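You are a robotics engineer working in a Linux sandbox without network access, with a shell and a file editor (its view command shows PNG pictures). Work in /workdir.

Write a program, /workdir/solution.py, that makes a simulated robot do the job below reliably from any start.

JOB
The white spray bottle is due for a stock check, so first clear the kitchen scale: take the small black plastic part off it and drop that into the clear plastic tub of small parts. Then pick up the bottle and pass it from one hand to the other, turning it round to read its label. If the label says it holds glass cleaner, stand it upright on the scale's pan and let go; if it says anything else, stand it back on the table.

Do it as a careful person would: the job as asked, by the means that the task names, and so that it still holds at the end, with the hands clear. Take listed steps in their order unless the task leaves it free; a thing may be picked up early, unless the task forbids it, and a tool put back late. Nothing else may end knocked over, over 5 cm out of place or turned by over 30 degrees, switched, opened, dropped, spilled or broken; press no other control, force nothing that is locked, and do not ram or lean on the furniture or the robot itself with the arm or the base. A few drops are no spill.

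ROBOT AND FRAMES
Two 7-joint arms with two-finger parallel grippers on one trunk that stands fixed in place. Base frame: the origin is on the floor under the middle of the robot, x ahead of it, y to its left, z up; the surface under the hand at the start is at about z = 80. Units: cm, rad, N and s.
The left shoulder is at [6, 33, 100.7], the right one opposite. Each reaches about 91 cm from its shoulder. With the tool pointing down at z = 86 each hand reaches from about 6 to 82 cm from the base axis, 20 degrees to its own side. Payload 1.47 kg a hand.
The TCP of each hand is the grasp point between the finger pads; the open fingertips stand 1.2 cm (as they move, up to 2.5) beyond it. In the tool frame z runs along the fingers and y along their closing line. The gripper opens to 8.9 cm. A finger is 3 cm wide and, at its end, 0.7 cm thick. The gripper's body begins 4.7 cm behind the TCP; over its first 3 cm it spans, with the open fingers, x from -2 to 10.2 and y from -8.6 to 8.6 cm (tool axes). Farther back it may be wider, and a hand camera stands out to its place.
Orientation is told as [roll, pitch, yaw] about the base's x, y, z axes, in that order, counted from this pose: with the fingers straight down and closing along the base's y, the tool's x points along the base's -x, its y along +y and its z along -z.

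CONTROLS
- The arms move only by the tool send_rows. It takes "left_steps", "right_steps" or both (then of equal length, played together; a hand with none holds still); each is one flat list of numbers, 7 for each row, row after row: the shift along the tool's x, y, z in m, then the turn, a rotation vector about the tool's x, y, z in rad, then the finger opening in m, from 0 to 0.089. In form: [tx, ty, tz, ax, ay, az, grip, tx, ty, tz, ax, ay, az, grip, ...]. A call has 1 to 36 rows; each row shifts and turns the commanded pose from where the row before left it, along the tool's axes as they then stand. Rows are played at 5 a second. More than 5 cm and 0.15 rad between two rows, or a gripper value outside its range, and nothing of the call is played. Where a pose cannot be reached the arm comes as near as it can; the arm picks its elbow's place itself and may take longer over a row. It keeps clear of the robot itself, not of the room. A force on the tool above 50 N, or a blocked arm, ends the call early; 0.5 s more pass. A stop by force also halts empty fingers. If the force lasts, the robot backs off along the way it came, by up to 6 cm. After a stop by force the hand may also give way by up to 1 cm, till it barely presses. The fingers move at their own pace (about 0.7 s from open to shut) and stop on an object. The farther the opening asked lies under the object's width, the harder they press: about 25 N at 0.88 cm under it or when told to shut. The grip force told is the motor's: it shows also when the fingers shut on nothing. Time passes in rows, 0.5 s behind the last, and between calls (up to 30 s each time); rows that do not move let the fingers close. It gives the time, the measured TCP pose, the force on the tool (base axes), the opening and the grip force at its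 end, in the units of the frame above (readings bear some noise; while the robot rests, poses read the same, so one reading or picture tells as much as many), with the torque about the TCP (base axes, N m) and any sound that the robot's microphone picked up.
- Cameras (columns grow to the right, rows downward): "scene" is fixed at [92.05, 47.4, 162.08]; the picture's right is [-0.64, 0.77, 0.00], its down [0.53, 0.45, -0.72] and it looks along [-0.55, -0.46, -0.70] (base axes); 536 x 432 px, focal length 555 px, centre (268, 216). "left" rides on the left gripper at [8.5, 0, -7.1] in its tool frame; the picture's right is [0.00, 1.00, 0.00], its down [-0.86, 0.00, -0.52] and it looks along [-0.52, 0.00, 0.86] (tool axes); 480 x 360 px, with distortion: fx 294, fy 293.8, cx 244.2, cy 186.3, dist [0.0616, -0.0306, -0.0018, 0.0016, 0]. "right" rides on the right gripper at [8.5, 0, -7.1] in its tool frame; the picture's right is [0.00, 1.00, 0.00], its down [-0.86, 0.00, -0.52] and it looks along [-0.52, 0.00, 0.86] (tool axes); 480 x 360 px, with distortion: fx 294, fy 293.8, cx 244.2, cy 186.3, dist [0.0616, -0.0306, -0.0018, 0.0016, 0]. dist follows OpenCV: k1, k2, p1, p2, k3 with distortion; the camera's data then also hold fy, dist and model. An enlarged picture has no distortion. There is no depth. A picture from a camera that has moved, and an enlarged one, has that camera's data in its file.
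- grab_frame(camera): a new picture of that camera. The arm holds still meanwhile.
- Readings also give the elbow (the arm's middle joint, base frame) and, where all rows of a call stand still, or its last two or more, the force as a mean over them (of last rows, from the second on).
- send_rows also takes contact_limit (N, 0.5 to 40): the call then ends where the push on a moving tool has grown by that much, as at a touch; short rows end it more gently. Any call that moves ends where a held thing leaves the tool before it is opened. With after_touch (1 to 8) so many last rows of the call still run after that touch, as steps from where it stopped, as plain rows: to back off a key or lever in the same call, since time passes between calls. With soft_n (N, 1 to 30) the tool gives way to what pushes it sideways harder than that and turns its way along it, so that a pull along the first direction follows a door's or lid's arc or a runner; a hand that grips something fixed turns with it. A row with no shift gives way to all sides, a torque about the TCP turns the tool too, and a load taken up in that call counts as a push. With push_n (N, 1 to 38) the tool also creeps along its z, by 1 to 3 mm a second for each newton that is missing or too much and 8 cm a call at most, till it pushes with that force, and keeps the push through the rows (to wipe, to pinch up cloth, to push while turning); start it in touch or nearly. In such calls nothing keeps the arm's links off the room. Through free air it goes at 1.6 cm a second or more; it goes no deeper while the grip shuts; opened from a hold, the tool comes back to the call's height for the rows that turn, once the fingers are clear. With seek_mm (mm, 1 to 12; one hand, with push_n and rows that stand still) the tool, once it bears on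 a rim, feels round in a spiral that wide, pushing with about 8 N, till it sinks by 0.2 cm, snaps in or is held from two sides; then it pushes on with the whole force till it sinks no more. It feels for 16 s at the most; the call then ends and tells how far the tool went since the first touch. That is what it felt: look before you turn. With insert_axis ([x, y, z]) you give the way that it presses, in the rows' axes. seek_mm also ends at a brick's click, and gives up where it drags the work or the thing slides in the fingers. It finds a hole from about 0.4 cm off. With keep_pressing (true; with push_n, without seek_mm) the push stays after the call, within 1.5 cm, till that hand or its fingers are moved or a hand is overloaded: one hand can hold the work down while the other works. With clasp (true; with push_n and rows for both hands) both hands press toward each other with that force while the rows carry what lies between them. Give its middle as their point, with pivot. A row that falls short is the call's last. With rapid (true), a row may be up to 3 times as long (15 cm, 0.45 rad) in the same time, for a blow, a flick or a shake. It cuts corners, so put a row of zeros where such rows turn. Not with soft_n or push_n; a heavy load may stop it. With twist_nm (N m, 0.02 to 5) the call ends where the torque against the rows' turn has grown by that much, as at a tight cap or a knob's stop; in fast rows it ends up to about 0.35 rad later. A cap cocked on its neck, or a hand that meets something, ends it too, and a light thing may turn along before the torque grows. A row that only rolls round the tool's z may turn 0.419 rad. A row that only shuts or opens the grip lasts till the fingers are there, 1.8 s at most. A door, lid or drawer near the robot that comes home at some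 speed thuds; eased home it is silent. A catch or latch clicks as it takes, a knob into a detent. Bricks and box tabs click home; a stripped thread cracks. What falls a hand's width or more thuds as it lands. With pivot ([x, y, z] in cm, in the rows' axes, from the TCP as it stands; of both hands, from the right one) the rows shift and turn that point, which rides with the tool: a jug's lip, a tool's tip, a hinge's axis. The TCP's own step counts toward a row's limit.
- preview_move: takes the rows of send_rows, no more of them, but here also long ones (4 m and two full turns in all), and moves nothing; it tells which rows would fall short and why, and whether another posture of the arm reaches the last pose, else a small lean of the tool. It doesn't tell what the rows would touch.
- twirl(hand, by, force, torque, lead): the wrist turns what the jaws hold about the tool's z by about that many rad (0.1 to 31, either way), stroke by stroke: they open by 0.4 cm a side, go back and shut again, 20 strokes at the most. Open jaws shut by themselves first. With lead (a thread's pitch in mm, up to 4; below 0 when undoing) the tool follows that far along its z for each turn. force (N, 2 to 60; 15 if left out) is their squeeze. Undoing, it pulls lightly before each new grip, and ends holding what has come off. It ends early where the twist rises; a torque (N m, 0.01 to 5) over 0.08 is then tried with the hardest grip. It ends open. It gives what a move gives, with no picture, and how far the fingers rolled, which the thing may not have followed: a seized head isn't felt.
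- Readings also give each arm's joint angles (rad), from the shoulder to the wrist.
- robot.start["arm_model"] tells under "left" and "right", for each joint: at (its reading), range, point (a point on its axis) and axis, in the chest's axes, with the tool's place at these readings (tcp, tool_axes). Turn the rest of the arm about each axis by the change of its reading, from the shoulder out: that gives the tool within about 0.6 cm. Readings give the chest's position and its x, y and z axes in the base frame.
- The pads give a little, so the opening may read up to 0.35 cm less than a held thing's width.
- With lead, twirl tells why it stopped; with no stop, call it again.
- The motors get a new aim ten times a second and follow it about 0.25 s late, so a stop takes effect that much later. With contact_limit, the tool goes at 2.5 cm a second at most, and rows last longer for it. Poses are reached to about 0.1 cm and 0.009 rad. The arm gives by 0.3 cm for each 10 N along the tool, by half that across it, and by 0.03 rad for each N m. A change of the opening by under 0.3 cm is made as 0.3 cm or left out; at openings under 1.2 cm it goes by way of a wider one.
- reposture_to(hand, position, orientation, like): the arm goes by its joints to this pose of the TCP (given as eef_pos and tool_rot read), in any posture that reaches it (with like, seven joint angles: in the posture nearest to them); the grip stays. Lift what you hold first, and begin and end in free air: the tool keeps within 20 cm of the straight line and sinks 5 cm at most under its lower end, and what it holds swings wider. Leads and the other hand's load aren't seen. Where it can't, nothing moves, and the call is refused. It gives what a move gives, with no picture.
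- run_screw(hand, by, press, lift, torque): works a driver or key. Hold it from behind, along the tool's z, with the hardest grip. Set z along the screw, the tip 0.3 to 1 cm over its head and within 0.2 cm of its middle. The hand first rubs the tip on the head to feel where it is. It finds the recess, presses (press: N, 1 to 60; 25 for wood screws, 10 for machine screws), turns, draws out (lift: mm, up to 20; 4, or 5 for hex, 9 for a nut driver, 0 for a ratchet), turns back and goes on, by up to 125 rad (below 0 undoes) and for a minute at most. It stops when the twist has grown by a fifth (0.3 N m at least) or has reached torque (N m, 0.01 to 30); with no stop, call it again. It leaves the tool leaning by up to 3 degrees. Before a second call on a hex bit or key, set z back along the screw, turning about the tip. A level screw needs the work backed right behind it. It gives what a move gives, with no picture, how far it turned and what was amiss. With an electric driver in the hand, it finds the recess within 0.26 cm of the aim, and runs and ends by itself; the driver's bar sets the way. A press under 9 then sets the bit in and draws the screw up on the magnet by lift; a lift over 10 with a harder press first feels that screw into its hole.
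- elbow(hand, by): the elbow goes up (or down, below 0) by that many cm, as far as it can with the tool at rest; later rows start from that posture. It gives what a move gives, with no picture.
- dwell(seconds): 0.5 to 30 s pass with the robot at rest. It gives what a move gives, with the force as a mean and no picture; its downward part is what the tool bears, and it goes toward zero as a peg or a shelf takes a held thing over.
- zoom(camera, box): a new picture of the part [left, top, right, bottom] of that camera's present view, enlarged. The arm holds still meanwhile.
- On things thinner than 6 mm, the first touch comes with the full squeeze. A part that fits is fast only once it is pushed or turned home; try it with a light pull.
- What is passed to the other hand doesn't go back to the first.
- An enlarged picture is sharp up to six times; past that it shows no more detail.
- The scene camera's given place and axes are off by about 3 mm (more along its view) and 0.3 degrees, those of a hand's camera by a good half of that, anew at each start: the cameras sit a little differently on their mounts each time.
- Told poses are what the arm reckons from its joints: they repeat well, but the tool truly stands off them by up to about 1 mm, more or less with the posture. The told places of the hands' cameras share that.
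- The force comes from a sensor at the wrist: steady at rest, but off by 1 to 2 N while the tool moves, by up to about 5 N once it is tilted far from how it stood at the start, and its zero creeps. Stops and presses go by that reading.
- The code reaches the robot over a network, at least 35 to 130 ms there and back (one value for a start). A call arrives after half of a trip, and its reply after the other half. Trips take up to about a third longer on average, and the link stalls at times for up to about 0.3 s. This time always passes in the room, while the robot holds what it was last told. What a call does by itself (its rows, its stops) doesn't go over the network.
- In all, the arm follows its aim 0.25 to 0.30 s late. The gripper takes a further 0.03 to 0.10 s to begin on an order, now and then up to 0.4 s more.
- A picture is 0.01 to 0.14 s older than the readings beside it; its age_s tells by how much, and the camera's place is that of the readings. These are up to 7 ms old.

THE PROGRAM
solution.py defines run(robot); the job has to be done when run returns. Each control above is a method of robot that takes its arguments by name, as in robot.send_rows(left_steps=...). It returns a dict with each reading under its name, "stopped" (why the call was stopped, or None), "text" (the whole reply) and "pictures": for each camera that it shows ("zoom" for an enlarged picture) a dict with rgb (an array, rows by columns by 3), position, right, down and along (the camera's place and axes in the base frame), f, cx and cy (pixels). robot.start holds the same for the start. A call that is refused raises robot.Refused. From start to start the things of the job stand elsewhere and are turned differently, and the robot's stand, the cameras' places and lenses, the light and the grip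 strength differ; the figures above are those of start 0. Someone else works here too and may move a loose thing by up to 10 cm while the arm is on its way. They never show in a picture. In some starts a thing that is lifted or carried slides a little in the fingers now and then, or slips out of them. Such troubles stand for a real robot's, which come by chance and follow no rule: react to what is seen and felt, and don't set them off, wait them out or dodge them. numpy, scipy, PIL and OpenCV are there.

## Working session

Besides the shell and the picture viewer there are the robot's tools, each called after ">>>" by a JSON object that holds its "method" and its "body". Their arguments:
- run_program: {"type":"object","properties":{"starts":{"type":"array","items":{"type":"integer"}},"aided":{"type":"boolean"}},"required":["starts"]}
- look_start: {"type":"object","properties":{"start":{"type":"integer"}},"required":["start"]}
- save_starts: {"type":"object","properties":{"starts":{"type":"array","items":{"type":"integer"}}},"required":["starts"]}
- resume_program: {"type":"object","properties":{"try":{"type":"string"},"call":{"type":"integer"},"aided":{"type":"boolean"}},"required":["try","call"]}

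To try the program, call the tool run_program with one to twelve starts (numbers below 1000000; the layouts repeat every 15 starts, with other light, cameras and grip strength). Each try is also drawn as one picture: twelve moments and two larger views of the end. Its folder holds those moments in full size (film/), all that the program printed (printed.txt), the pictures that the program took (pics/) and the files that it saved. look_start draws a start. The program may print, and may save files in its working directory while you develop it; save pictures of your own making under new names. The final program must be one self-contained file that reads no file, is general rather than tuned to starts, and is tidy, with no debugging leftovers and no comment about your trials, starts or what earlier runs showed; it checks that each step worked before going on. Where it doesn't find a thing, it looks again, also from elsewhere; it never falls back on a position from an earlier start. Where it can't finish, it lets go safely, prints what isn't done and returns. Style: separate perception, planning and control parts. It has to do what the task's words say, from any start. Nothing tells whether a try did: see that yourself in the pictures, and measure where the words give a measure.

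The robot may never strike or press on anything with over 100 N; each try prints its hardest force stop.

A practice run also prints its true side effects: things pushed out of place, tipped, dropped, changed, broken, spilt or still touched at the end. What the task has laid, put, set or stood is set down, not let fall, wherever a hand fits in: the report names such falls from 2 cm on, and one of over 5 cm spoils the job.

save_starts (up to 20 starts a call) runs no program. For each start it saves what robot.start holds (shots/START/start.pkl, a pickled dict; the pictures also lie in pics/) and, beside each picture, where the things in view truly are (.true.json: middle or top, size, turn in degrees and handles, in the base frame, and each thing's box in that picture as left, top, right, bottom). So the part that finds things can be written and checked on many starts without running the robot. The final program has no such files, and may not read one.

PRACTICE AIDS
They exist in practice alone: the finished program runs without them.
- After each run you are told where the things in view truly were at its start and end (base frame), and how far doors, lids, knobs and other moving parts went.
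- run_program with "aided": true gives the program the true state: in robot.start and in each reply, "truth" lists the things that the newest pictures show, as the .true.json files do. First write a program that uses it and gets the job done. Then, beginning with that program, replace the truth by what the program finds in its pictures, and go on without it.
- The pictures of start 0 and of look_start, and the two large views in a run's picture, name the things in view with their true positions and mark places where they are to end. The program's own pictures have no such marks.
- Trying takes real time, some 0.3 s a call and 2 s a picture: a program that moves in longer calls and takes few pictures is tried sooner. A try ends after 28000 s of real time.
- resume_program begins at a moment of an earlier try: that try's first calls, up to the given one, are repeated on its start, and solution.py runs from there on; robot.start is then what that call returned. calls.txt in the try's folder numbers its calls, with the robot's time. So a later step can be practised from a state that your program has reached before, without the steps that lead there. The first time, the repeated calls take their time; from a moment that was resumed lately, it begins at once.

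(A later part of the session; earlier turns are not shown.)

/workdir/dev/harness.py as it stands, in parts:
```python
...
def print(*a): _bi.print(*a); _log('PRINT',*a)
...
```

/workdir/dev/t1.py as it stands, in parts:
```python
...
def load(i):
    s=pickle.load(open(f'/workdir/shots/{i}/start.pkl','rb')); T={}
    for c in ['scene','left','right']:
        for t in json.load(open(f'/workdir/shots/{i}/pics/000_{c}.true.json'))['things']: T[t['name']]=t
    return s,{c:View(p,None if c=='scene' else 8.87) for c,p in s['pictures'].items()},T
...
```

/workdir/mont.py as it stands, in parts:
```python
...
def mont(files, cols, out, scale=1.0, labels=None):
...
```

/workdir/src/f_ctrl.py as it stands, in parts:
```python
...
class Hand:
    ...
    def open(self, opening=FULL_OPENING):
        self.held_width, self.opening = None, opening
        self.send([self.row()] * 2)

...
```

```bash
cd /workdir && cat src/f_ctrl.py src/g_job.py dev/harness.py
```

```text
# ======================================================================
# Control
# ======================================================================

class Setback(Exception):
    """A step went otherwise than planned and has to be begun again."""


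class Slipped(Setback):
    """What a hand held has left it."""


Pace = namedtuple("Pace", "step turn")      # the most that one row shifts and turns
BRISK, STEADY, SLOW = Pace(4.0, 0.13), Pace(2.2, 0.13), Pace(1.0, 0.06)
ROWS_PER_CALL = 36


class Link:
    """The robot with its latest readings, and its cameras."""

    def __init__(self, robot):
        self.robot = robot
        self.readings = dict(robot.start)

    def call(self, control, **arguments):
        try:
            reply = getattr(self.robot, control)(**arguments)
        except self.robot.Refused as refusal:
            raise Failure(f"{control} was refused: {refusal}") from refusal
        self.readings.update(reply)
        return reply

    def view(self, picture, camera):
        return View(picture, None if camera == "scene" else self.readings[f"{camera}_grip_width"])

    def look(self, camera):
        return self.view(self.call("grab_frame", camera=camera)["pictures"][camera], camera)

    def look_closer(self, camera, present, points):
        """An enlarged picture of these points; present is the camera's present view."""
        left, top, right, bottom = box = present.box_round(points)
        if min(right - left, bottom - top) < 12:
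            return present
        return self.view(self.call("zoom", camera=camera, box=box)["pictures"]["zoom"], camera)


class Hand:
    """One arm with its gripper."""

    def __init__(self, link, side):
        self.link, self.side = link, side
        self.model = ArmModel(link.robot.start, side)
        self.azimuth = np.pi
        self.opening = FULL_OPENING
        self.held_width = None

    def read(self, name):
        return self.link.readings[f"{self.side}_{name}"]

    @property
    def frame(self):
        axes = Rotation.from_euler("xyz", self.read("tool_rot")).as_matrix() @ TOOL_DOWN
        return Frame(np.array(self.read("eef_pos"), float), axes)

    @property
    def pose(self):
        return Pose.of(self.frame, self.azimuth)

    def look(self):
        return self.link.look(self.side)

    def choose(self, ways, bottle=None, what="the next pose"):
        way = self.model.choose(np.array(self.read("joint angles")), self.pose, ways, bottle)
        if way is None:
            raise Failure(f"the {self.side} hand has no clear way to {what}")
        return way

    def send(self, rows, **options):
        """Play rows; gives why they were stopped, or None."""
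        steps = [float(value) for row in rows for value in row]
        stopped = self.link.call("send_rows", **{f"{self.side}_steps": steps}, **options)["stopped"]
        if self.held_width is not None and self.read("grip_width") < 0.4 * self.held_width:
            self.held_width = None
            raise Slipped(f"it slipped out of the {self.side} hand")
        return stopped

    def row(self, shift=(0, 0, 0), swing=(0, 0, 0)):
        return [*(np.asarray(shift) / 100), *swing, min(self.opening / 100, 0.089)]

    def travel(self, way, pace, **options):
        """Go through the poses, easing in and out of each; gives why it was stopped, or None."""
        poses, last = [], self.pose
        for goal in way:
            count = int(np.ceil(last.steps_to(goal, *pace)))
            shares = np.cumsum([0.5] + [1.0] * max(count - 1, 0) + [0.5])
            poses += [last.toward(goal, share / shares[-1]) for share in shares]
            last = goal
        frames = [self.frame] + [pose.frame for pose in poses]
        rows = [self.row(step.origin, turn_vector(step.axes))
                for step in (a.relative(b) for a, b in zip(frames, frames[1:]))]
        for first in range(0, len(rows), ROWS_PER_CALL):
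            try:
                stopped = self.send(rows[first:first + ROWS_PER_CALL], **options)
            finally:
                self.follow_azimuth(poses[first:first + ROWS_PER_CALL])
            if stopped:
                return stopped
        return None

    def follow_azimuth(self, poses):
        """Keep count of the wrist's turns, from the planned pose nearest to where the tool got."""
        here = self.frame
        self.azimuth = min(reversed(poses), key=lambda pose: pose_error(here, pose)).azimuth

    def move(self, *way, pace=BRISK):
        """Move through free air, and check that the tool got there."""
        stopped = self.travel(way, pace)
        if not stopped and 0.35 < pose_error(self.frame, way[-1]) < 4.0:
            stopped = self.travel(way[-1:], pace)
        if stopped or pose_error(self.frame, way[-1]) > 1.2:
            raise Setback(f"the {self.side} hand did not get through: {stopped or 'it fell short'}")

    def feel_toward(self, goal, force=4.0):
        """Move slowly until the goal or a touch; gives whether it touched."""
        return bool(self.travel([goal], SLOW, contact_limit=force))

    def open(self, opening=FULL_OPENING):
        self.held_width, self.opening = None, opening
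        self.send([self.row()] * 2)

    def grip(self, least, most):
        """Shut the fingers, and check that they hold something of this width."""
        self.opening = 0.0
        self.send([self.row()] * 2)
        width = self.read("grip_width")
        if not least <= width <= most:
            raise Setback(f"the {self.side} hand shut on {width:.1f} cm, not on what it was to take")
        self.held_width = width

    def rise(self, z=SAFE_Z):
        if self.pose.place[2] < z - 0.5:
            self.move(self.pose.at_height(z))


def pose_error(frame, pose):
    """The distance between a frame and a pose, a tenth of a rad counting as 1.5 cm."""
    step = frame.relative(pose.frame)
    return float(np.linalg.norm(step.origin) + 15.0 * np.linalg.norm(turn_vector(step.axes)))


# ======================================================================
# The job
# ======================================================================

TRIES = 5

SURVEY_POSES = [    # of the left and of the right hand
    (Pose(np.array([32.0, 24.0, 124.0]), np.pi, 0.0), Pose(np.array([48.0, -22.0, 118.0]), 0.4, 0.5)),
    (Pose(np.array([42.0, 34.0, 124.0]), np.pi, -0.2), Pose(np.array([62.0, -10.0, 118.0]), 0.5, 0.7)),
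    (Pose(np.array([30.0, 12.0, 128.0]), np.pi, 0.2), Pose(np.array([46.0, -32.0, 118.0]), 1.0, 0.9))]


class StockCheck:
    def __init__(self, robot):
        self.link = Link(robot)
        self.left, self.right = Hand(self.link, "left"), Hand(self.link, "right")
        self.scene = self.link.view(robot.start["pictures"]["scene"], "scene")
        self.scale = self.tub = self.bottle = None
        self.first_views = []       # the table before anything was done on it
        self.lost_at = None         # where the part was last known, if not on the scale
        self.bottle_home = None
        self.holder = None          # the hand that has the bottle, and the bottle in its frame
        self.in_hand = None
        self.label_lines = []
        self.still_to_do = ["put the black part into the tub", "pass the bottle over and read its label",
                            "stand the bottle down"]

    def run(self):
        self.survey()
        self.persist(self.clear_scale, self.free_right_hand)
        self.report("The black part is in the tub.")
        self.persist(self.inspect_and_pass_bottle, self.free_hands)
        self.report(f"The bottle is passed over. Its label reads: {' / '.join(self.label_lines)}")
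        self.persist(self.stand_bottle, self.free_hands)
        self.report(f"The bottle stands on the {'scale' if self.is_wanted_product() else 'table'}.")

    def report(self, message):
        self.still_to_do.pop(0)
        print(message)

    def persist(self, step, recover):
        for _ in range(TRIES):
            try:
                return step()
            except Setback as setback:
                print(f"Trying again: {setback}.")
                recover()
        raise Failure(f"it went wrong {TRIES} times")

    # ---- Looking round

    def look_round(self):
        """Pictures of all three cameras, from one set of viewpoints after another."""
        for left_pose, right_pose in SURVEY_POSES:
            for hand in (self.left, self.right):
                hand.rise()
            self.left.move(left_pose)
            self.right.move(right_pose)
            self.scene = self.link.look("scene")
            yield [self.scene, self.left.look(), self.right.look()]

    def survey(self):
        for views in self.look_round():
            self.first_views += views
            self.scale = self.scale or find_scale(views)
            self.bottle = self.bottle or find_standing_bottle(views)
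            if self.tub is None:
                self.tub = find_tub(views)
            if self.scale and self.bottle and self.tub is not None:
                return
        things = (("scale", self.scale), ("bottle", self.bottle), ("tub", self.tub))
        raise Failure("could not find the " + " and the ".join(n for n, found in things if found is None))

    def scene_close_up(self, bottle):
        margin = np.array(list(itertools.product((-4.0, 4.0), repeat=3)))
        return self.link.look_closer("scene", self.scene, bottle.place(PIECE_CORNERS[::4])[:, None] + margin)

    def update_standing_bottle(self):
        """Check with the fixed camera and the idle hand's that the bottle stands where it did."""
        views = [self.link.look("scene"), self.left.look()]
        self.bottle = find_standing_bottle(views, area_round(self.bottle.origin, 14.0)) or self.bottle

    # ---- The black part

    def clear_scale(self):
        part = self.locate_part()
        if part is not None:
            self.pick_part(part)
            self.drop_part_in_tub()

    def locate_part(self):
        """Where the part lies; None if it has fallen into the tub."""
        if self.lost_at is not None:
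            part = self.look_for_fallen_part()
            if part is not None:
                return None if flat_distance(part, self.tub) < TUB_RADIUS else part
        else:
            part = find_part_on_scale(self.first_views[-3:], self.scale)
            if part is not None:
                return part
        for views in self.look_round():
            self.scale = find_scale(views, self.scale) or self.scale
            part = find_part_on_scale(views, self.scale)
            if part is None:
                part = find_fallen_part(views[-1], self.first_views, self.scale.origin, 35.0)
            if part is not None:
                return part
        raise Failure("could not find the black part")

    def look_for_fallen_part(self):
        over = at_height(self.lost_at, TABLE_Z + 27.0)
        outward = bearing(over - self.right.model.shoulder)
        ways = ([camera_pose(over - heading(outward) * short, outward + swing, lean)]
                for short in (0.0, 6.0, 12.0) for lean in (0.55, 0.8) for swing in (0.0, 0.5))
        self.right.move(*self.right.choose(ways, self.bottle, "where the part fell"))
        return self.part_in(self.right.look(), self.lost_at, 20.0)

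    def part_in(self, view, near, reach):
        """The part in one picture, be it on the scale or beside it."""
        if on_scale(self.scale, near, margin=reach):
            self.scale = find_scale([view], self.scale) or self.scale
            part = find_part_on_scale([view], self.scale)
            if part is not None:
                return part
        return find_fallen_part(view, self.first_views, near, reach)

    def pick_part(self, part):
        hand = self.right
        hand.open(PART_OPENING)
        for _ in range(TRIES):
            outward = bearing(part - hand.model.shoulder)
            above, grip = hand.choose(part_grips(part, self.scale, outward), self.bottle, "the black part")
            hand.move(above)
            self.lost_at = part
            part = self.part_in(hand.look(), part, 13.0)
            if part is None:
                raise Setback("the black part is not where it was")
            if flat_distance(part, grip.place) > 2.0:
                continue
            grip = grip._replace(place=at_height(part, grip.place[2]))
            hand.move(grip.shifted(UP * 3.0), pace=STEADY)
            touched = hand.feel_toward(grip)
            seen = self.part_in(hand.look(), part, 13.0)
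            if not touched and seen is not None and flat_distance(seen, part) < 0.8:
                break
            print("The black part is not between the fingers; looking again.")
            hand.move(hand.pose.at_height(above.place[2]), pace=STEADY)
            part = part if seen is None else seen
        else:
            raise Setback("the black part keeps moving")
        hand.grip(0.8, 3.3)
        hand.move(hand.pose.at_height(CARRY_Z), pace=STEADY)

    def drop_part_in_tub(self):
        hand = self.right
        self.update_standing_bottle()
        for _ in range(TRIES):
            look = hand.choose(tub_approaches(self.tub, hand.model.shoulder), self.bottle, "the tub")[0]
            hand.move(look, pace=STEADY)
            before, expected = hand.look(), self.tub
            self.tub = self.locate_tub(before)
            if flat_distance(self.tub, expected) > 2.0:
                continue
            release = release_pose(self.tub, *tub_floor_darkness(before, self.tub), look.azimuth, look.lean)
            over = release.at_height(CARRY_Z)
            hand.move(over, pace=STEADY)
            hand.feel_toward(release, force=3.0)
            if tub_is_at(hand.look(), self.tub):
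                break
            print("The tub is not under the fingers; looking again.")
            hand.move(over, pace=STEADY)
        else:
            raise Failure("the tub does not stay in place")
        self.lost_at = self.tub
        hand.open(PART_RELEASE_OPENING)
        hand.move(over, look, pace=STEADY)
        after, was = hand.look(), self.tub
        self.tub = self.locate_tub(after)
        if not tub_has_gained_part(before, was, after, self.tub):
            raise Setback("the black part does not show in the tub")

    def locate_tub(self, view):
        tub = find_tub([view], self.tub)
        if tub is None:
            tub = find_tub([view, self.link.look("scene"), self.left.look()])
        if tub is None:
            raise Failure("could not find the tub again")
        return tub

    def free_right_hand(self):
        """After a setback with the part: note where it was lost, and get clear with open fingers."""
        hand = self.right
        if hand.held_width is not None:
            return
        if hand.opening == 0.0:
            self.lost_at = hand.pose.place
        hand.rise(CARRY_Z + 2.0)
        hand.open(PART_OPENING)

    # ---- The bottle

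    def inspect_and_pass_bottle(self):
        spot = handover_spot(self.scale)
        if self.holder is None:
            self.ready_right_hand(spot)
            self.lift_bottle(self.left)
        self.turn_and_read(spot)
        self.pass_bottle(spot)

    def ready_right_hand(self, spot):
        hand = self.right
        ways = ([Pose(ready.place + (0.0, 0.0, rise), 0.8, 0.6), ready]
                for ready in (reading_pose(spot, distance) for distance in (34.0, 42.0))
                for rise in (0.0, 8.0, 16.0))
        hand.move(*hand.choose(ways, self.bottle, "its place for the handover"))
        hand.open()

    def locate_bottle(self, hand):
        """The standing bottle, from this hand's camera and the fixed one, else from further looks."""
        self.scene = self.link.look("scene")
        bottle = self.standing_bottle_in([self.scene, hand.look()], area_round(self.bottle.origin, 16.0))
        if bottle is not None:
            return bottle
        for views in self.look_round():
            bottle = self.standing_bottle_in(views, WORK_AREA)
            if bottle is not None:
                return bottle
        raise Failure("could not find the bottle standing")

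    def standing_bottle_in(self, views, area):
        bottle = find_standing_bottle(views, area)
        if bottle is not None and not on_scale(self.scale, bottle.origin):
            return bottle
        return find_standing_bottle(views, area_round(self.scale.origin, 12.0), SCALE_Z)

    def lift_bottle(self, hand):
        """Take the bottle by its head from above and lift it off."""
        self.bottle = self.locate_bottle(hand)
        for _ in range(TRIES):
            grips = (head_grip(self.bottle, azimuth)
                     for azimuth in turns_near(self.bottle.yaw, np.pi, hand.pose.azimuth))
            above, grip = hand.choose(([g.shifted(UP * 10.0), g] for g in grips), what="the bottle's head")
            hand.rise(above.place[2])
            hand.move(above)
            if self.bottle_stays(hand, 1.5):
                grip = head_grip(self.bottle, turns_near(self.bottle.yaw, np.pi, grip.azimuth)[0])
                hand.move(grip.shifted(UP * 5.0), pace=STEADY)
                touched = hand.feel_toward(grip)
                if self.bottle_stays(hand, 0.8) and not touched:
                    break
                print("The bottle's head is not between the fingers; looking again.")
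                hand.move(hand.pose.at_height(above.place[2]), pace=STEADY)
        else:
            raise Setback("the bottle keeps moving")
        hand.grip(HEAD_WIDTH - 0.6, HEAD_WIDTH + 1.1)
        if self.bottle_home is None:
            self.bottle_home = self.bottle.origin
        self.holder = hand
        self.in_hand = hand.frame.relative(self.bottle)
        hand.move(hand.pose.shifted(UP * LIFT), pace=SLOW)

    def bottle_stays(self, hand, tolerance):
        """Measure the standing bottle anew; gives whether it is where it was."""
        was, view = self.bottle, hand.look()
        fit = fit_standing_bottle([view], was)
        if fit.trusted:
            self.bottle = fit.frame
        else:
            views = [view, self.link.look("scene")]
            self.bottle = self.standing_bottle_in(views, area_round(was.origin, 16.0))
            if self.bottle is None:
                self.bottle = was
                raise Setback("the bottle is not where it was")
        return flat_distance(self.bottle.origin, was.origin) < tolerance and \
            abs(wrap(self.bottle.yaw - was.yaw)) < 0.2 * tolerance

    def held_bottle(self):
        return self.holder.frame.carry(self.in_hand)

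    def measure_held_bottle(self, views):
        """Find how far the bottle has slid and swung between the pads."""
        tool = self.holder.frame
        fit = fit_bottle(views, self.held_bottle(), tool.axes[:, ::2].T, tool.axes[:, 1],
                         pivot=self.in_hand.local(np.zeros(3)), reaches=(1.6, 0.8, 0.4))
        if fit.trusted:
            self.in_hand = tool.relative(fit.frame)
        return fit.trusted

    def turn_bottle(self, spot, yaw, period):
        """Bring the held bottle upright over the spot, its nozzle at this yaw or a period from it."""
        hand = self.holder
        azimuth = hand.pose.azimuth + wrap(yaw - self.held_bottle().yaw)
        ways = ([carrying_pose(self.in_hand, spot, a)] for a in turns_near(azimuth, period, hand.pose.azimuth))
        hand.move(*hand.choose(ways, what="turn the bottle"), pace=STEADY)

    def turn_and_read(self, spot):
        """Show both faces of the bottle to the right hand's camera."""
        self.turn_bottle(spot, APPROACH + np.pi / 2, np.pi)
        self.right.move(reading_pose(spot))
        self.read_face(self.right)
        self.turn_bottle(spot, self.held_bottle().yaw + np.pi, 2 * np.pi)
        self.read_face(self.right)

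    def read_face(self, reader):
        view = reader.look()
        self.measure_held_bottle([view])
        bottle = self.held_bottle()
        side = np.sign(bottle.local(view.camera.origin)[1])
        close_up = self.link.look_closer(reader.side, view, label_corners(bottle, side))
        self.label_lines += [line for line in read_label(close_up, bottle) if line not in self.label_lines]

    def is_wanted_product(self):
        return any(WANTED_PRODUCT in line for line in self.label_lines)

    def pass_bottle(self, spot):
        giver, taker = self.left, self.right
        self.turn_bottle(spot, APPROACH, 2 * np.pi)
        self.measure_held_bottle([taker.look(), giver.look(), self.scene_close_up(self.held_bottle())])
        grip = body_grip(self.held_bottle(), APPROACH)
        taker.move(grip.drawn_back(12.0), grip.drawn_back(6.0), pace=STEADY)
        if taker.feel_toward(grip, force=3.0) and pose_error(taker.frame, grip) > 1.0:
            raise Setback("the taking hand met the bottle too early")
        taker.grip(BODY_WIDTH - 0.9, BODY_WIDTH + 0.6)
        self.in_hand = taker.frame.relative(self.held_bottle())
        self.holder = taker
        giver.open(6.0)
        giver.move(giver.pose.drawn_back(9.0), pace=STEADY)

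    def stand_bottle(self):
        hand = self.right
        if self.holder is None:
            self.lift_bottle(hand)
        goal = pan_middle(self.scale) if self.is_wanted_product() else self.bottle_home
        self.left.move(watching_pose((goal + self.held_bottle().origin) / 2))
        self.left.open()
        for _ in range(TRIES):
            views = [self.left.look(), self.link.look("scene")]
            self.measure_held_bottle(views)
            if self.is_wanted_product():
                self.scale = find_scale(views, self.scale) or self.scale
                goal = pan_middle(self.scale)
            bottle = self.held_bottle()
            if flat_distance(bottle.origin, goal) < 1.0 and bottle.tilt < 0.04:
                break
            self.carry_bottle(goal)
        self.set_bottle_down(goal[2])
        self.check_bottle_stands(goal)

    def carry_bottle(self, goal):
        """Bring the held bottle upright to a little above the goal."""
        hand = self.holder
        height = max(goal[2], SCALE_Z) + 2.0
        raised = carrying_pose(self.in_hand, at_height(self.held_bottle().origin, height), hand.pose.azimuth)
        ways = ([raised, carrying_pose(self.in_hand, at_height(goal, height), raised.azimuth + swing)]
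                for swing in (0.0, -0.3, 0.3, -0.6))
        hand.move(*hand.choose(ways, what="the bottle's place"), pace=STEADY)

    def set_bottle_down(self, surface_z):
        """Lower the bottle until the surface bears it, let go, and draw the hand away."""
        hand = self.holder
        below = hand.pose.shifted(UP * (surface_z - 1.2 - self.held_bottle().origin[2]))
        if not hand.feel_toward(below):
            raise Setback("the bottle did not touch down")
        self.bottle = Frame.level(at_height(self.held_bottle().origin, surface_z), self.held_bottle().yaw)
        hand.open()
        self.holder = None
        hand.move(hand.pose.drawn_back(5.0), pace=SLOW)
        hand.move(hand.pose.drawn_back(12.0).shifted(UP * 5.0), pace=STEADY)

    def check_bottle_stands(self, goal):
        views = [self.left.look(), self.right.look(), self.link.look("scene")]
        bottle = find_standing_bottle(views, area_round(goal, 8.0), goal[2])
        if bottle is None or flat_distance(bottle.origin, goal) > 3.0:
            raise Setback("the bottle does not stand where it should")

    def free_hands(self):
        """After a setback with the bottle: empty hands open and draw away."""
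        if self.holder is not None and self.holder.held_width is None:
            bottle = self.held_bottle()
            self.bottle = Frame.level(at_height(bottle.origin, TABLE_Z), bottle.yaw)
            self.holder = None
        for hand in (self.right, self.left):
            if hand is not self.holder:
                hand.open()
                hand.move(hand.pose.drawn_back(10.0), pace=STEADY)

    def let_go_safely(self):
        """Put down what is held, where it is, and get the hands clear."""
        if self.holder is not None:
            foot = self.held_bottle().origin
            self.set_bottle_down(SCALE_Z if on_scale(self.scale, foot) else TABLE_Z)
        elif self.right.held_width is not None:
            self.right.feel_toward(self.right.pose.at_height(TABLE_Z + 2.0))
            self.right.open(PART_OPENING)
            self.right.rise(CARRY_Z + 5.0)


def run(robot):
    job = StockCheck(robot)
    try:
        job.run()
    except (Failure, Setback) as trouble:
        print(f"Stopping: {trouble}. Not done: {'; '.join(job.still_to_do)}.")
        try:
            job.let_go_safely()
        except (Failure, Setback) as more:
            print(f"Could not let go as intended: {more}.")


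# ---------------- development harness (not part of the final program)
import pickle as _pk, time as _tm, builtins as _bi
_LOG=open('log.txt','w'); _REC=[]
def _log(*a): _bi.print(*a,file=_LOG,flush=True)
def print(*a): _bi.print(*a); _log('PRINT',*a)
def _fmt(v):
    if isinstance(v,BottleFit): return f'{_fmt(v.frame)} s={v.score:.1f} {v.trusted}'
    if isinstance(v,Frame): return f'{np.round(v.origin,2)} yaw {np.degrees(v.yaw):.1f} tilt {np.degrees(v.tilt):.1f}'
    if isinstance(v,Pose): return f'{np.round(v.place,2)} az {v.azimuth:.2f} lean {v.lean:.2f}'
    if isinstance(v,np.ndarray): return str(np.round(v,2))
    return str(v)
_DEPTH=[0]; _TRUTH={}
def _spy(name):
    f=globals()[name]
    def g(*a,**k):
        _DEPTH[0]+=1; t=_tm.time()
        try: r=f(*a,**k)
        finally: _DEPTH[0]-=1
        if not _DEPTH[0]:
            _log('  ',name,_fmt(r),f'({_tm.time()-t:.1f}s)')
            def pack(x):
                if isinstance(x,View): return ('view',x._n)
                if isinstance(x,Frame): return ('frame',x.origin,x.axes)
                if isinstance(x,list): return [pack(y) for y in x]
                if isinstance(x,Grid): return None
                return x
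            _REC.append((name,[pack(x) for x in a],{q:pack(x) for q,x in k.items()},dict(_TRUTH)))
        return r
    globals()[name]=g
for _n in [n for n in ['find_scale','find_part_on_scale','find_fallen_part','find_tub','tub_is_at','tub_has_gained_part','find_standing_bottle','find_lying_bottle','fit_bottle','read_label','release_pose'] if n in globals()]: _spy(_n)
_PICS=[]; _vi=View.__init__
def _vinit(self,picture,opening=None):
    _vi(self,picture,opening); self._n=len(_PICS); _PICS.append((picture,opening))
View.__init__=_vinit
_call=Link.call; _N=[0]
def _lcall(self,control,**a):
    r=_call(self,control,**a); _N[0]+=1
    for t in r.get('truth') or []: _TRUTH[t['name']]=t
    if control in('grab_frame','zoom'):
        _log(_N[0],control,a['camera'],'view',len(_PICS),*[f"{t['name'][:6]} {t['centre']} {t['yaw']} {t['tilt']}" for t in r.get('truth') or [] if t['name'] in('swivel housing','spray bottle')])
    else:
        h='left' if 'left_steps' in a or a.get('hand')=='left' else 'right'
        _log(_N[0],control[:4],h[0],'t',r['t'],r[h+'_eef_pos'],'q',np.round(r[h+'_joint angles'],1),'F',r[h+'_force'],'w',r[h+'_grip_width'],r['stopped'] or '',*[f'{k}={v}' for k,v in r.items() if 'sound' in k or 'heard' in k])
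    return r
Link.call=_lcall
_run=run
def run(robot):
    try: _run(robot)
    finally: _pk.dump((_PICS,_REC),open('rec.pkl','wb'))
```

```bash
cd /workdir && ls runs runs/009_start2 && cat runs/009_start2/log.txt | cut -c1-220
```

```text
runs:
002_start0
003_start4
004_start0
005_start1
005_start2
005_start3
005_start5
005_start6
005_start7
005_start8
005_start9
006_start11
009_start2

runs/009_start2:
calls.txt
film
film.png
log.txt
pics
printed.txt
rec.pkl
solution.py
1 send r t 1.2 [37.66, -26.75, 115.97] q [ 1.3 -0.7 -0.7  1.9 -0.4  1.8 -2.5] F [-0.2, -0.3, -0.2] w 8.9 
2 send l t 3.0 [31.99, 24.07, 123.98] q [ 0.7 -0.5 -0.2  1.7 -0.1  2.  -2.6] F [0.2, -0.1, -0.2] w 8.9 
3 send r t 8.2 [47.98, -22.0, 117.98] q [ 0.6 -0.5 -0.3  2.1 -0.1  1.1 -0. ] F [0.1, 0.2, 0.2] w 8.9 
4 grab_frame scene view 1 swivel [49.0, -20.9, 82.9] -60.0 0 spray  [37.8, 7.9, 93.5] -22.0 0
5 grab_frame left view 2 swivel [49.0, -20.9, 82.9] -60.0 0 spray  [37.8, 7.9, 93.5] -22.0 0
6 grab_frame right view 3 swivel [49.0, -20.9, 82.9] -60.0 0 spray  [37.8, 7.9, 93.5] -22.0 0
   find_scale [ 47.9 -14.7  81.8] yaw 0.0 tilt 0.0 (0.3s)
   find_standing_bottle [37.8   7.96 80.  ] yaw 158.5 tilt 0.0 (0.6s)
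   find_tub [74.   2.5 84.7] (0.4s)
   find_part_on_scale [ 48.8  -20.55  82.45] (0.0s)
7 send r t 10.9 [47.98, -21.97, 118.07] q [ 0.6 -0.5 -0.3  2.1 -0.1  1.1 -0. ] F [0.0, 0.0, 0.2] w 5.47 
8 send r t 13.1 [48.78, -20.55, 92.56] q [ 0.6 -0.  -0.3  2.2 -0.   1.   0. ] F [0.1, 0.2, 0.3] w 5.47 
9 grab_frame right view 4 swivel [49.0, -20.9, 82.9] -60.0 0 spray  [37.8, 7.9, 93.5] -22.0 0
   find_scale None (0.1s)
   find_part_on_scale [ 48.95 -20.75  82.45] (0.0s)
10 send r t 14.7 [48.89, -20.83, 87.56] q [ 0.6  0.  -0.3  2.3  0.   0.8 -0. ] F [-0.1, -0.1, 0.1] w 5.47 
11 send r t 16.6 [48.99, -20.63, 84.58] q [ 0.6  0.1 -0.3  2.3  0.1  0.7 -0. ] F [-0.1, 0.0, 0.1] w 5.47 
12 grab_frame right view 5 swivel [49.0, -20.9, 82.9] -60.0 0 spray  [37.8, 7.9, 93.5] -22.0 0
   find_scale None (0.1s)
   find_part_on_scale [ 49.   -20.7   82.45] (0.0s)
13 send r t 18.2 [48.98, -20.63, 84.6] q [ 0.6  0.1 -0.3  2.3  0.1  0.7 -0. ] F [0.1, 0.1, 0.1] w 2.56 
14 send r t 19.4 [48.98, -20.69, 88.91] q [ 0.6  0.  -0.3  2.2  0.   0.9 -0. ] F [-0.2, -0.2, -0.2] w 2.56 
15 grab_frame scene view 6 swivel [48.9, -20.8, 87.3] -60.0 0 spray  [37.8, 7.9, 93.5] -22.0 0
16 grab_frame left view 7 swivel [48.9, -20.8, 87.3] -60.0 0 spray  [37.8, 7.9, 93.5] -22.0 0
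   find_standing_bottle [37.8   7.94 80.  ] yaw 158.1 tilt 0.0 (0.4s)
17 send r t 23.4 [67.31, -0.92, 89.87] q [ 0.6  0.6 -0.2  1.5  0.2  0.7 -0.1] F [0.0, -0.1, 0.2] w 2.4 
18 grab_frame right view 8 swivel [67.8, -0.7, 88.3] -60.0 18 spray  [37.8, 7.9, 93.5] -22.0 0
   find_tub [74.13  2.5  84.7 ] (0.1s)
   release_pose [74.06  2.7  84.16] az 0.48 lean 0.30 (0.0s)
19 send r t 25.2 [74.08, 2.66, 88.91] q [ 0.6  1.  -0.2  0.9  0.2  1.  -0.1] F [0.1, -0.2, 0.5] w 2.4 
20 send r t 28.1 [74.04, 2.68, 84.14] q [ 0.6  1.  -0.2  0.9  0.2  0.9 -0.1] F [0.2, 0.2, 0.8] w 2.4 stopped in row 6 (right hand): the force on the tool changed by as much as was asked; the commanded pose now lies on th
21 grab_frame right view 9 swivel [74.6, 2.9, 82.5] -61.0 18 spray  [37.8, 7.9, 93.5] -22.0 0
   tub_is_at True (0.0s)
22 send r t 29.7 [74.04, 2.68, 84.15] q [ 0.6  1.  -0.2  0.9  0.2  0.9 -0.1] F [0.1, 0.0, 0.6] w 3.46 
23 send r t 32.1 [67.36, -1.08, 89.81] q [ 0.6  0.6 -0.2  1.5  0.1  0.7 -0.1] F [0.1, 0.3, 0.4] w 3.49 
24 grab_frame right view 10 swivel [74.5, 3.2, 81.8] -55.0 15 spray  [37.8, 7.9, 93.5] -22.0 0
   find_tub [74.13  2.5  84.7 ] (0.1s)
   tub_has_gained_part True (0.0s)
PRINT The black part is in the tub.
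25 send r t 36.9 [44.9, -17.54, 99.01] q [ 1.5 -1.1 -1.6  2.5  0.6  0.8 -2. ] F [-0.1, 0.3, 0.4] w 3.49 
26 send r t 38.3 [44.95, -17.55, 99.06] q [ 1.5 -1.1 -1.6  2.5  0.6  0.8 -2. ] F [0.0, 0.6, 0.2] w 8.9 
27 grab_frame scene view 11 swivel [74.5, 3.2, 81.8] -55.0 15 spray  [37.8, 7.9, 93.5] -22.0 0
28 grab_frame left view 12 swivel [74.5, 3.2, 81.8] -55.0 15 spray  [37.8, 7.9, 93.5] -22.0 0
   find_standing_bottle [37.78  7.92 80.  ] yaw 157.8 tilt 0.0 (0.4s)
29 send l t 40.7 [37.72, 7.85, 114.94] q [ 0.9 -0.2 -0.2  1.7 -0.   1.6 -2.8] F [-0.3, -0.1, 0.2] w 8.9 
30 grab_frame left view 13 swivel [74.5, 3.2, 81.8] -55.0 15 spray  [37.8, 7.9, 93.5] -22.0 0
   fit_bottle [37.84  7.92 80.  ] yaw 158.7 tilt 0.0 s=14.1 True (0.0s)
31 send l t 42.2 [37.91, 8.01, 109.88] q [ 0.9 -0.2 -0.2  1.9 -0.   1.5 -2.8] F [0.0, 0.5, 0.0] w 8.9 
32 send l t 44.7 [37.86, 7.96, 104.89] q [ 0.9 -0.3 -0.2  2.1 -0.1  1.3 -2.8] F [0.1, 0.1, -0.2] w 8.9 
33 grab_frame left view 14 swivel [74.5, 3.2, 81.8] -55.0 15 spray  [37.8, 7.9, 93.5] -22.0 0
   fit_bottle [37.96  7.8  80.  ] yaw 158.3 tilt 0.0 s=12.7 True (0.0s)
34 send l t 46.6 [37.91, 7.86, 105.16] q [ 0.9 -0.3 -0.2  2.1 -0.   1.3 -2.8] F [1.0, -0.6, 4.1] w 2.4 
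35 send l t 48.2 [37.9, 7.92, 108.41] q [ 0.9 -0.2 -0.2  2.  -0.   1.4 -2.8] F [0.0, 0.2, -8.1] w 2.4 
36 send l t 49.2 [37.86, 7.82, 108.58] q [ 0.9 -0.3 -0.2  2.  -0.   1.4 -2.8] F [-0.1, 0.4, -8.2] w 2.4 
37 send l t 50.7 [44.86, 9.38, 108.72] q [ 0.8 -0.1 -0.2  1.8 -0.   1.4 -2.6] F [0.1, 0.4, -8.0] w 2.4 
38 send r t 51.9 [44.87, -9.62, 98.97] q [ 1.7 -1.2 -1.6  2.5  0.7  0.6 -2.1] F [0.1, 0.3, 0.1] w 8.9 
39 grab_frame right view 15 swivel [74.5, 3.2, 81.8] -55.0 15 spray  [44.8, 9.3, 97.0] 1.0 0
   fit_bottle [44.86  9.26 83.75] yaw 179.9 tilt 0.2 s=15.0 True (0.0s)
40 zoom right view 16 swivel [74.5, 3.2, 81.8] -55.0 15 spray  [44.8, 9.3, 97.0] 1.0 0
   read_label ['GLASS CLEANER'] (0.0s)
41 send l t 57.9 [44.79, 9.24, 108.42] q [ 0.6 -0.1 -0.1  1.8  0.   1.4  0.6] F [0.4, 0.0, -7.8] w 2.4 
42 grab_frame right view 17 swivel [74.5, 3.2, 81.8] -55.0 15 spray  [44.8, 9.3, 96.8] -180.0 0
   fit_bottle [44.35  9.32 83.44] yaw -0.2 tilt 0.2 s=15.6 True (0.1s)
43 zoom right view 18 swivel [74.5, 3.2, 81.8] -55.0 15 spray  [44.8, 9.3, 96.8] -180.0 0
   read_label ['GLASS CLEANER'] (0.0s)
44 send l t 61.5 [44.95, 9.6, 108.46] q [ 0.5 -0.1 -0.   1.8  0.   1.4  2.1] F [0.1, 0.3, -8.1] w 2.4 
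45 grab_frame right view 19 swivel [74.5, 3.2, 81.8] -55.0 15 spray  [44.9, 9.7, 96.8] -89.0 0
46 grab_frame left view 20 swivel [74.5, 3.2, 81.8] -55.0 15 spray  [44.9, 9.7, 96.8] -89.0 0
47 zoom scene view 21 swivel [74.5, 3.2, 81.8] -55.0 15 spray  [44.9, 9.7, 96.8] -89.0 0
   fit_bottle [44.83  9.83 83.48] yaw 90.0 tilt 0.2 s=35.2 True (0.1s)
48 send r t 64.3 [44.96, 2.66, 93.04] q [ 2.2 -1.3 -1.6  2.4  0.7  0.2 -2.2] F [-0.3, 0.6, 0.4] w 8.9 
49 send r t 67.3 [44.86, 8.49, 92.03] q [ 2.4 -1.4 -1.6  2.3  0.7  0.  -2.2] F [0.0, 0.4, 0.3] w 8.9 
50 send r t 69.2 [44.85, 8.51, 92.03] q [ 2.4 -1.4 -1.6  2.3  0.7  0.  -2.2] F [-0.4, 0.3, 0.1] w 5.63 
51 send l t 70.6 [44.95, 9.61, 108.43] q [ 0.5 -0.1 -0.   1.8  0.   1.4  2.1] F [-0.2, 0.0, 0.0] w 5.95 
52 send l t 72.3 [44.99, 9.7, 117.4] q [ 0.5 -0.   0.   1.5  0.   1.7  2.1] F [0.1, 0.1, -0.2] w 5.95 
PRINT The bottle is passed over. Its label reads: GLASS CLEANER
53 send l t 80.1 [30.75, 1.77, 115.9] q [ 1.  -0.3  0.   1.9 -0.2  1.5 -2. ] F [-0.1, 0.3, -0.1] w 5.95 
54 send l t 81.3 [29.79, 1.18, 115.73] q [ 1.1 -0.4  0.   2.  -0.2  1.4 -2.3] F [-0.1, 0.1, -0.2] w 5.95 
55 send l t 82.5 [29.76, 1.22, 115.73] q [ 1.1 -0.4  0.   2.  -0.2  1.4 -2.3] F [0.0, 0.1, 0.0] w 8.83 
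56 grab_frame left view 22 swivel [74.5, 3.2, 81.8] -55.0 15 spray  [44.9, 9.8, 96.6] -89.0 0
57 grab_frame scene view 23 swivel [74.5, 3.2, 81.8] -55.0 15 spray  [44.9, 9.8, 96.6] -89.0 0
   fit_bottle [44.85  9.67 83.07] yaw 89.8 tilt 0.2 s=35.2 True (0.1s)
   find_scale [ 47.8 -14.7  81.8] yaw 0.0 tilt 0.0 (0.2s)
58 send r t 86.6 [49.58, -15.93, 92.63] q [ 1.8 -1.  -1.8  2.3  0.5  0.8 -2.1] F [-0.2, 0.5, -7.6] w 5.63 
59 grab_frame left view 24 swivel [74.5, 3.2, 81.8] -55.0 15 spray  [49.6, -14.7, 97.3] -89.0 0
60 grab_frame scene view 25 swivel [74.5, 3.2, 81.8] -55.0 15 spray  [49.6, -14.7, 97.3] -89.0 0
   fit_bottle [ 49.59 -14.85  83.69] yaw 90.0 tilt 0.2 s=39.7 True (0.1s)
   find_scale [ 47.8 -14.7  81.8] yaw 0.0 tilt 0.0 (0.3s)
61 send r t 89.0 [49.63, -15.85, 90.63] q [ 1.8 -1.1 -1.8  2.3  0.5  0.8 -2.1] F [-0.2, 0.8, -4.8] w 5.63 stopped in row 5 (right hand): the force on the tool changed by as much as was asked; the commanded pose now lies 
62 send r t 90.3 [49.56, -15.95, 90.61] q [ 1.8 -1.1 -1.8  2.3  0.5  0.8 -2.1] F [-0.2, 0.4, 0.3] w 8.9 
63 send r t 92.1 [49.65, -20.86, 91.53] q [ 1.7 -1.1 -1.8  2.3  0.5  0.9 -2.1] F [-0.2, 0.6, 0.2] w 8.9 
64 send r t 94.5 [49.55, -32.7, 98.59] q [ 1.5 -1.  -1.8  2.1  0.4  1.3 -2. ] F [0.1, 0.9, 0.3] w 8.9 
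65 grab_frame left view 26 swivel [74.5, 3.2, 81.8] -55.0 15 spray  [49.6, -14.6, 95.3] -89.0 0
66 grab_frame right view 27 swivel [74.5, 3.2, 81.8] -55.0 15 spray  [49.6, -14.6, 95.3] -89.0 0
67 grab_frame scene view 28 swivel [74.5, 3.2, 81.8] -55.0 15 spray  [49.6, -14.6, 95.3] -89.0 0
   find_standing_bottle [ 49.36 -14.74  81.8 ] yaw 90.6 tilt 0.0 (0.7s)
PRINT The bottle stands on the scale.
```

```bash
cd /workdir && cat mont.py | head -30 && cat dev/t2.py | head -50 && python - <<'E'
import pickle,cv2,numpy as np
P,R=pickle.load(open('runs/009_start2/rec.pkl','rb'))
ims=[]
for r in R:
    if r[0]=='read_label':
        p,o=P[r[1][0][1]]
        print(p['rgb'].shape,{k:v for k,v in p.items() if k!='rgb'})
        ims.append(p['rgb'][...,::-1])
from mont import mont
mont(ims,2,'view/lab.png',1)
E
```

```text
import sys, cv2, numpy as np
def mont(files, cols, out, scale=1.0, labels=None):
    ims=[cv2.imread(f) if isinstance(f,str) else f for f in files]
    h=max(i.shape[0] for i in ims); w=max(i.shape[1] for i in ims)
    rows=(len(ims)+cols-1)//cols
    M=np.zeros((rows*h,cols*w,3),np.uint8)
    for k,i in enumerate(ims):
        if i.ndim==2: i=cv2.cvtColor(i,cv2.COLOR_GRAY2BGR)
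        i=i.copy()
        if labels: cv2.putText(i,str(labels[k]),(4,16),cv2.FONT_HERSHEY_SIMPLEX,0.55,(0,255,255),2)
        M[(k//cols)*h:(k//cols)*h+i.shape[0],(k%cols)*w:(k%cols)*w+i.shape[1]]=i
    if scale!=1: M=cv2.resize(M,None,fx=scale,fy=scale,interpolation=cv2.INTER_AREA if scale<1 else cv2.INTER_CUBIC)
    cv2.imwrite(out,M)
if __name__=='__main__':
    mont(sys.argv[4:],int(sys.argv[2]),sys.argv[1],float(sys.argv[3]),labels=[f.split('/')[-1][:-4] for f in sys.argv[4:]])
exec(open('/workdir/dev/t1.py').read().split("if __name__")[0]); exec(open('/workdir/src/c_bottle.py').read())
def true_frame(t):
    y=np.radians(t['yaw'])+np.pi; return Frame.level(np.array(t['centre'])-0.22*heading(y)-[0,0,13.5],y)
def overlay(v,f,pad=20):
    m=BottleMatch(v,f); im=v.rgb[...,::-1].astype(np.uint8).copy()
    if not m.usable: return im
    m.zoom=1.0; m.corner=np.zeros(2); m.clear=np.zeros(im.shape[:2]); c=m.draw(f)
    for k,col in ((1,(0,0,255)),(2,(0,255,255))):
        cs,_=cv2.findContours((c==k).astype(np.uint8),cv2.RETR_LIST,cv2.CHAIN_APPROX_NONE); cv2.drawContours(im,cs,-1,col,1)
    return im
if __name__=='__main__':
  for i in N:
    s,V,T=load(i); vs=list(V.values()); t0=time.time(); tf=true_frame(T['spray bottle']); out=f'{i} '
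    for sub in (vs,[V['scene']],[V['left']]):
        f=find_standing_bottle(sub)
        if f is None: out+='NONE | '; continue
        a=sum(m.agreement(f) for m in (BottleMatch(v,f) for v in sub) if m.usable)
        out+=f"{(f.origin-tf.origin)[:2]} {np.degrees(wrap(f.yaw-tf.yaw)):.0f} ({a[1]/a[0]:.2f} {a[3]/a[2]:.2f}) | "
    print(out,f'{time.time()-t0:.1f}s')
(358, 480, 3) {'position': array([ 44.76, -16.6 , 107.51]), 'right': array([ 1.    ,  0.0016, -0.0038]), 'down': array([-0.0025, -0.517 , -0.856 ]), 'along': array([-0.0033,  0.856 , -0.517 ]), 'f': 1230.6, 'cx': 230.5, 'cy': 67.4, 'age_s': 0.036}
(358, 480, 3) {'position': array([ 44.74, -16.65, 107.49]), 'right': array([ 1.0e+00,  9.0e-04, -3.6e-03]), 'down': array([-0.0027, -0.5177, -0.8555]), 'along': array([-0.0026,  0.8555, -0.5177]), 'f': 1241.1, 'cx': 253.5, 'cy': 60.1, 'age_s': 0.032}
```

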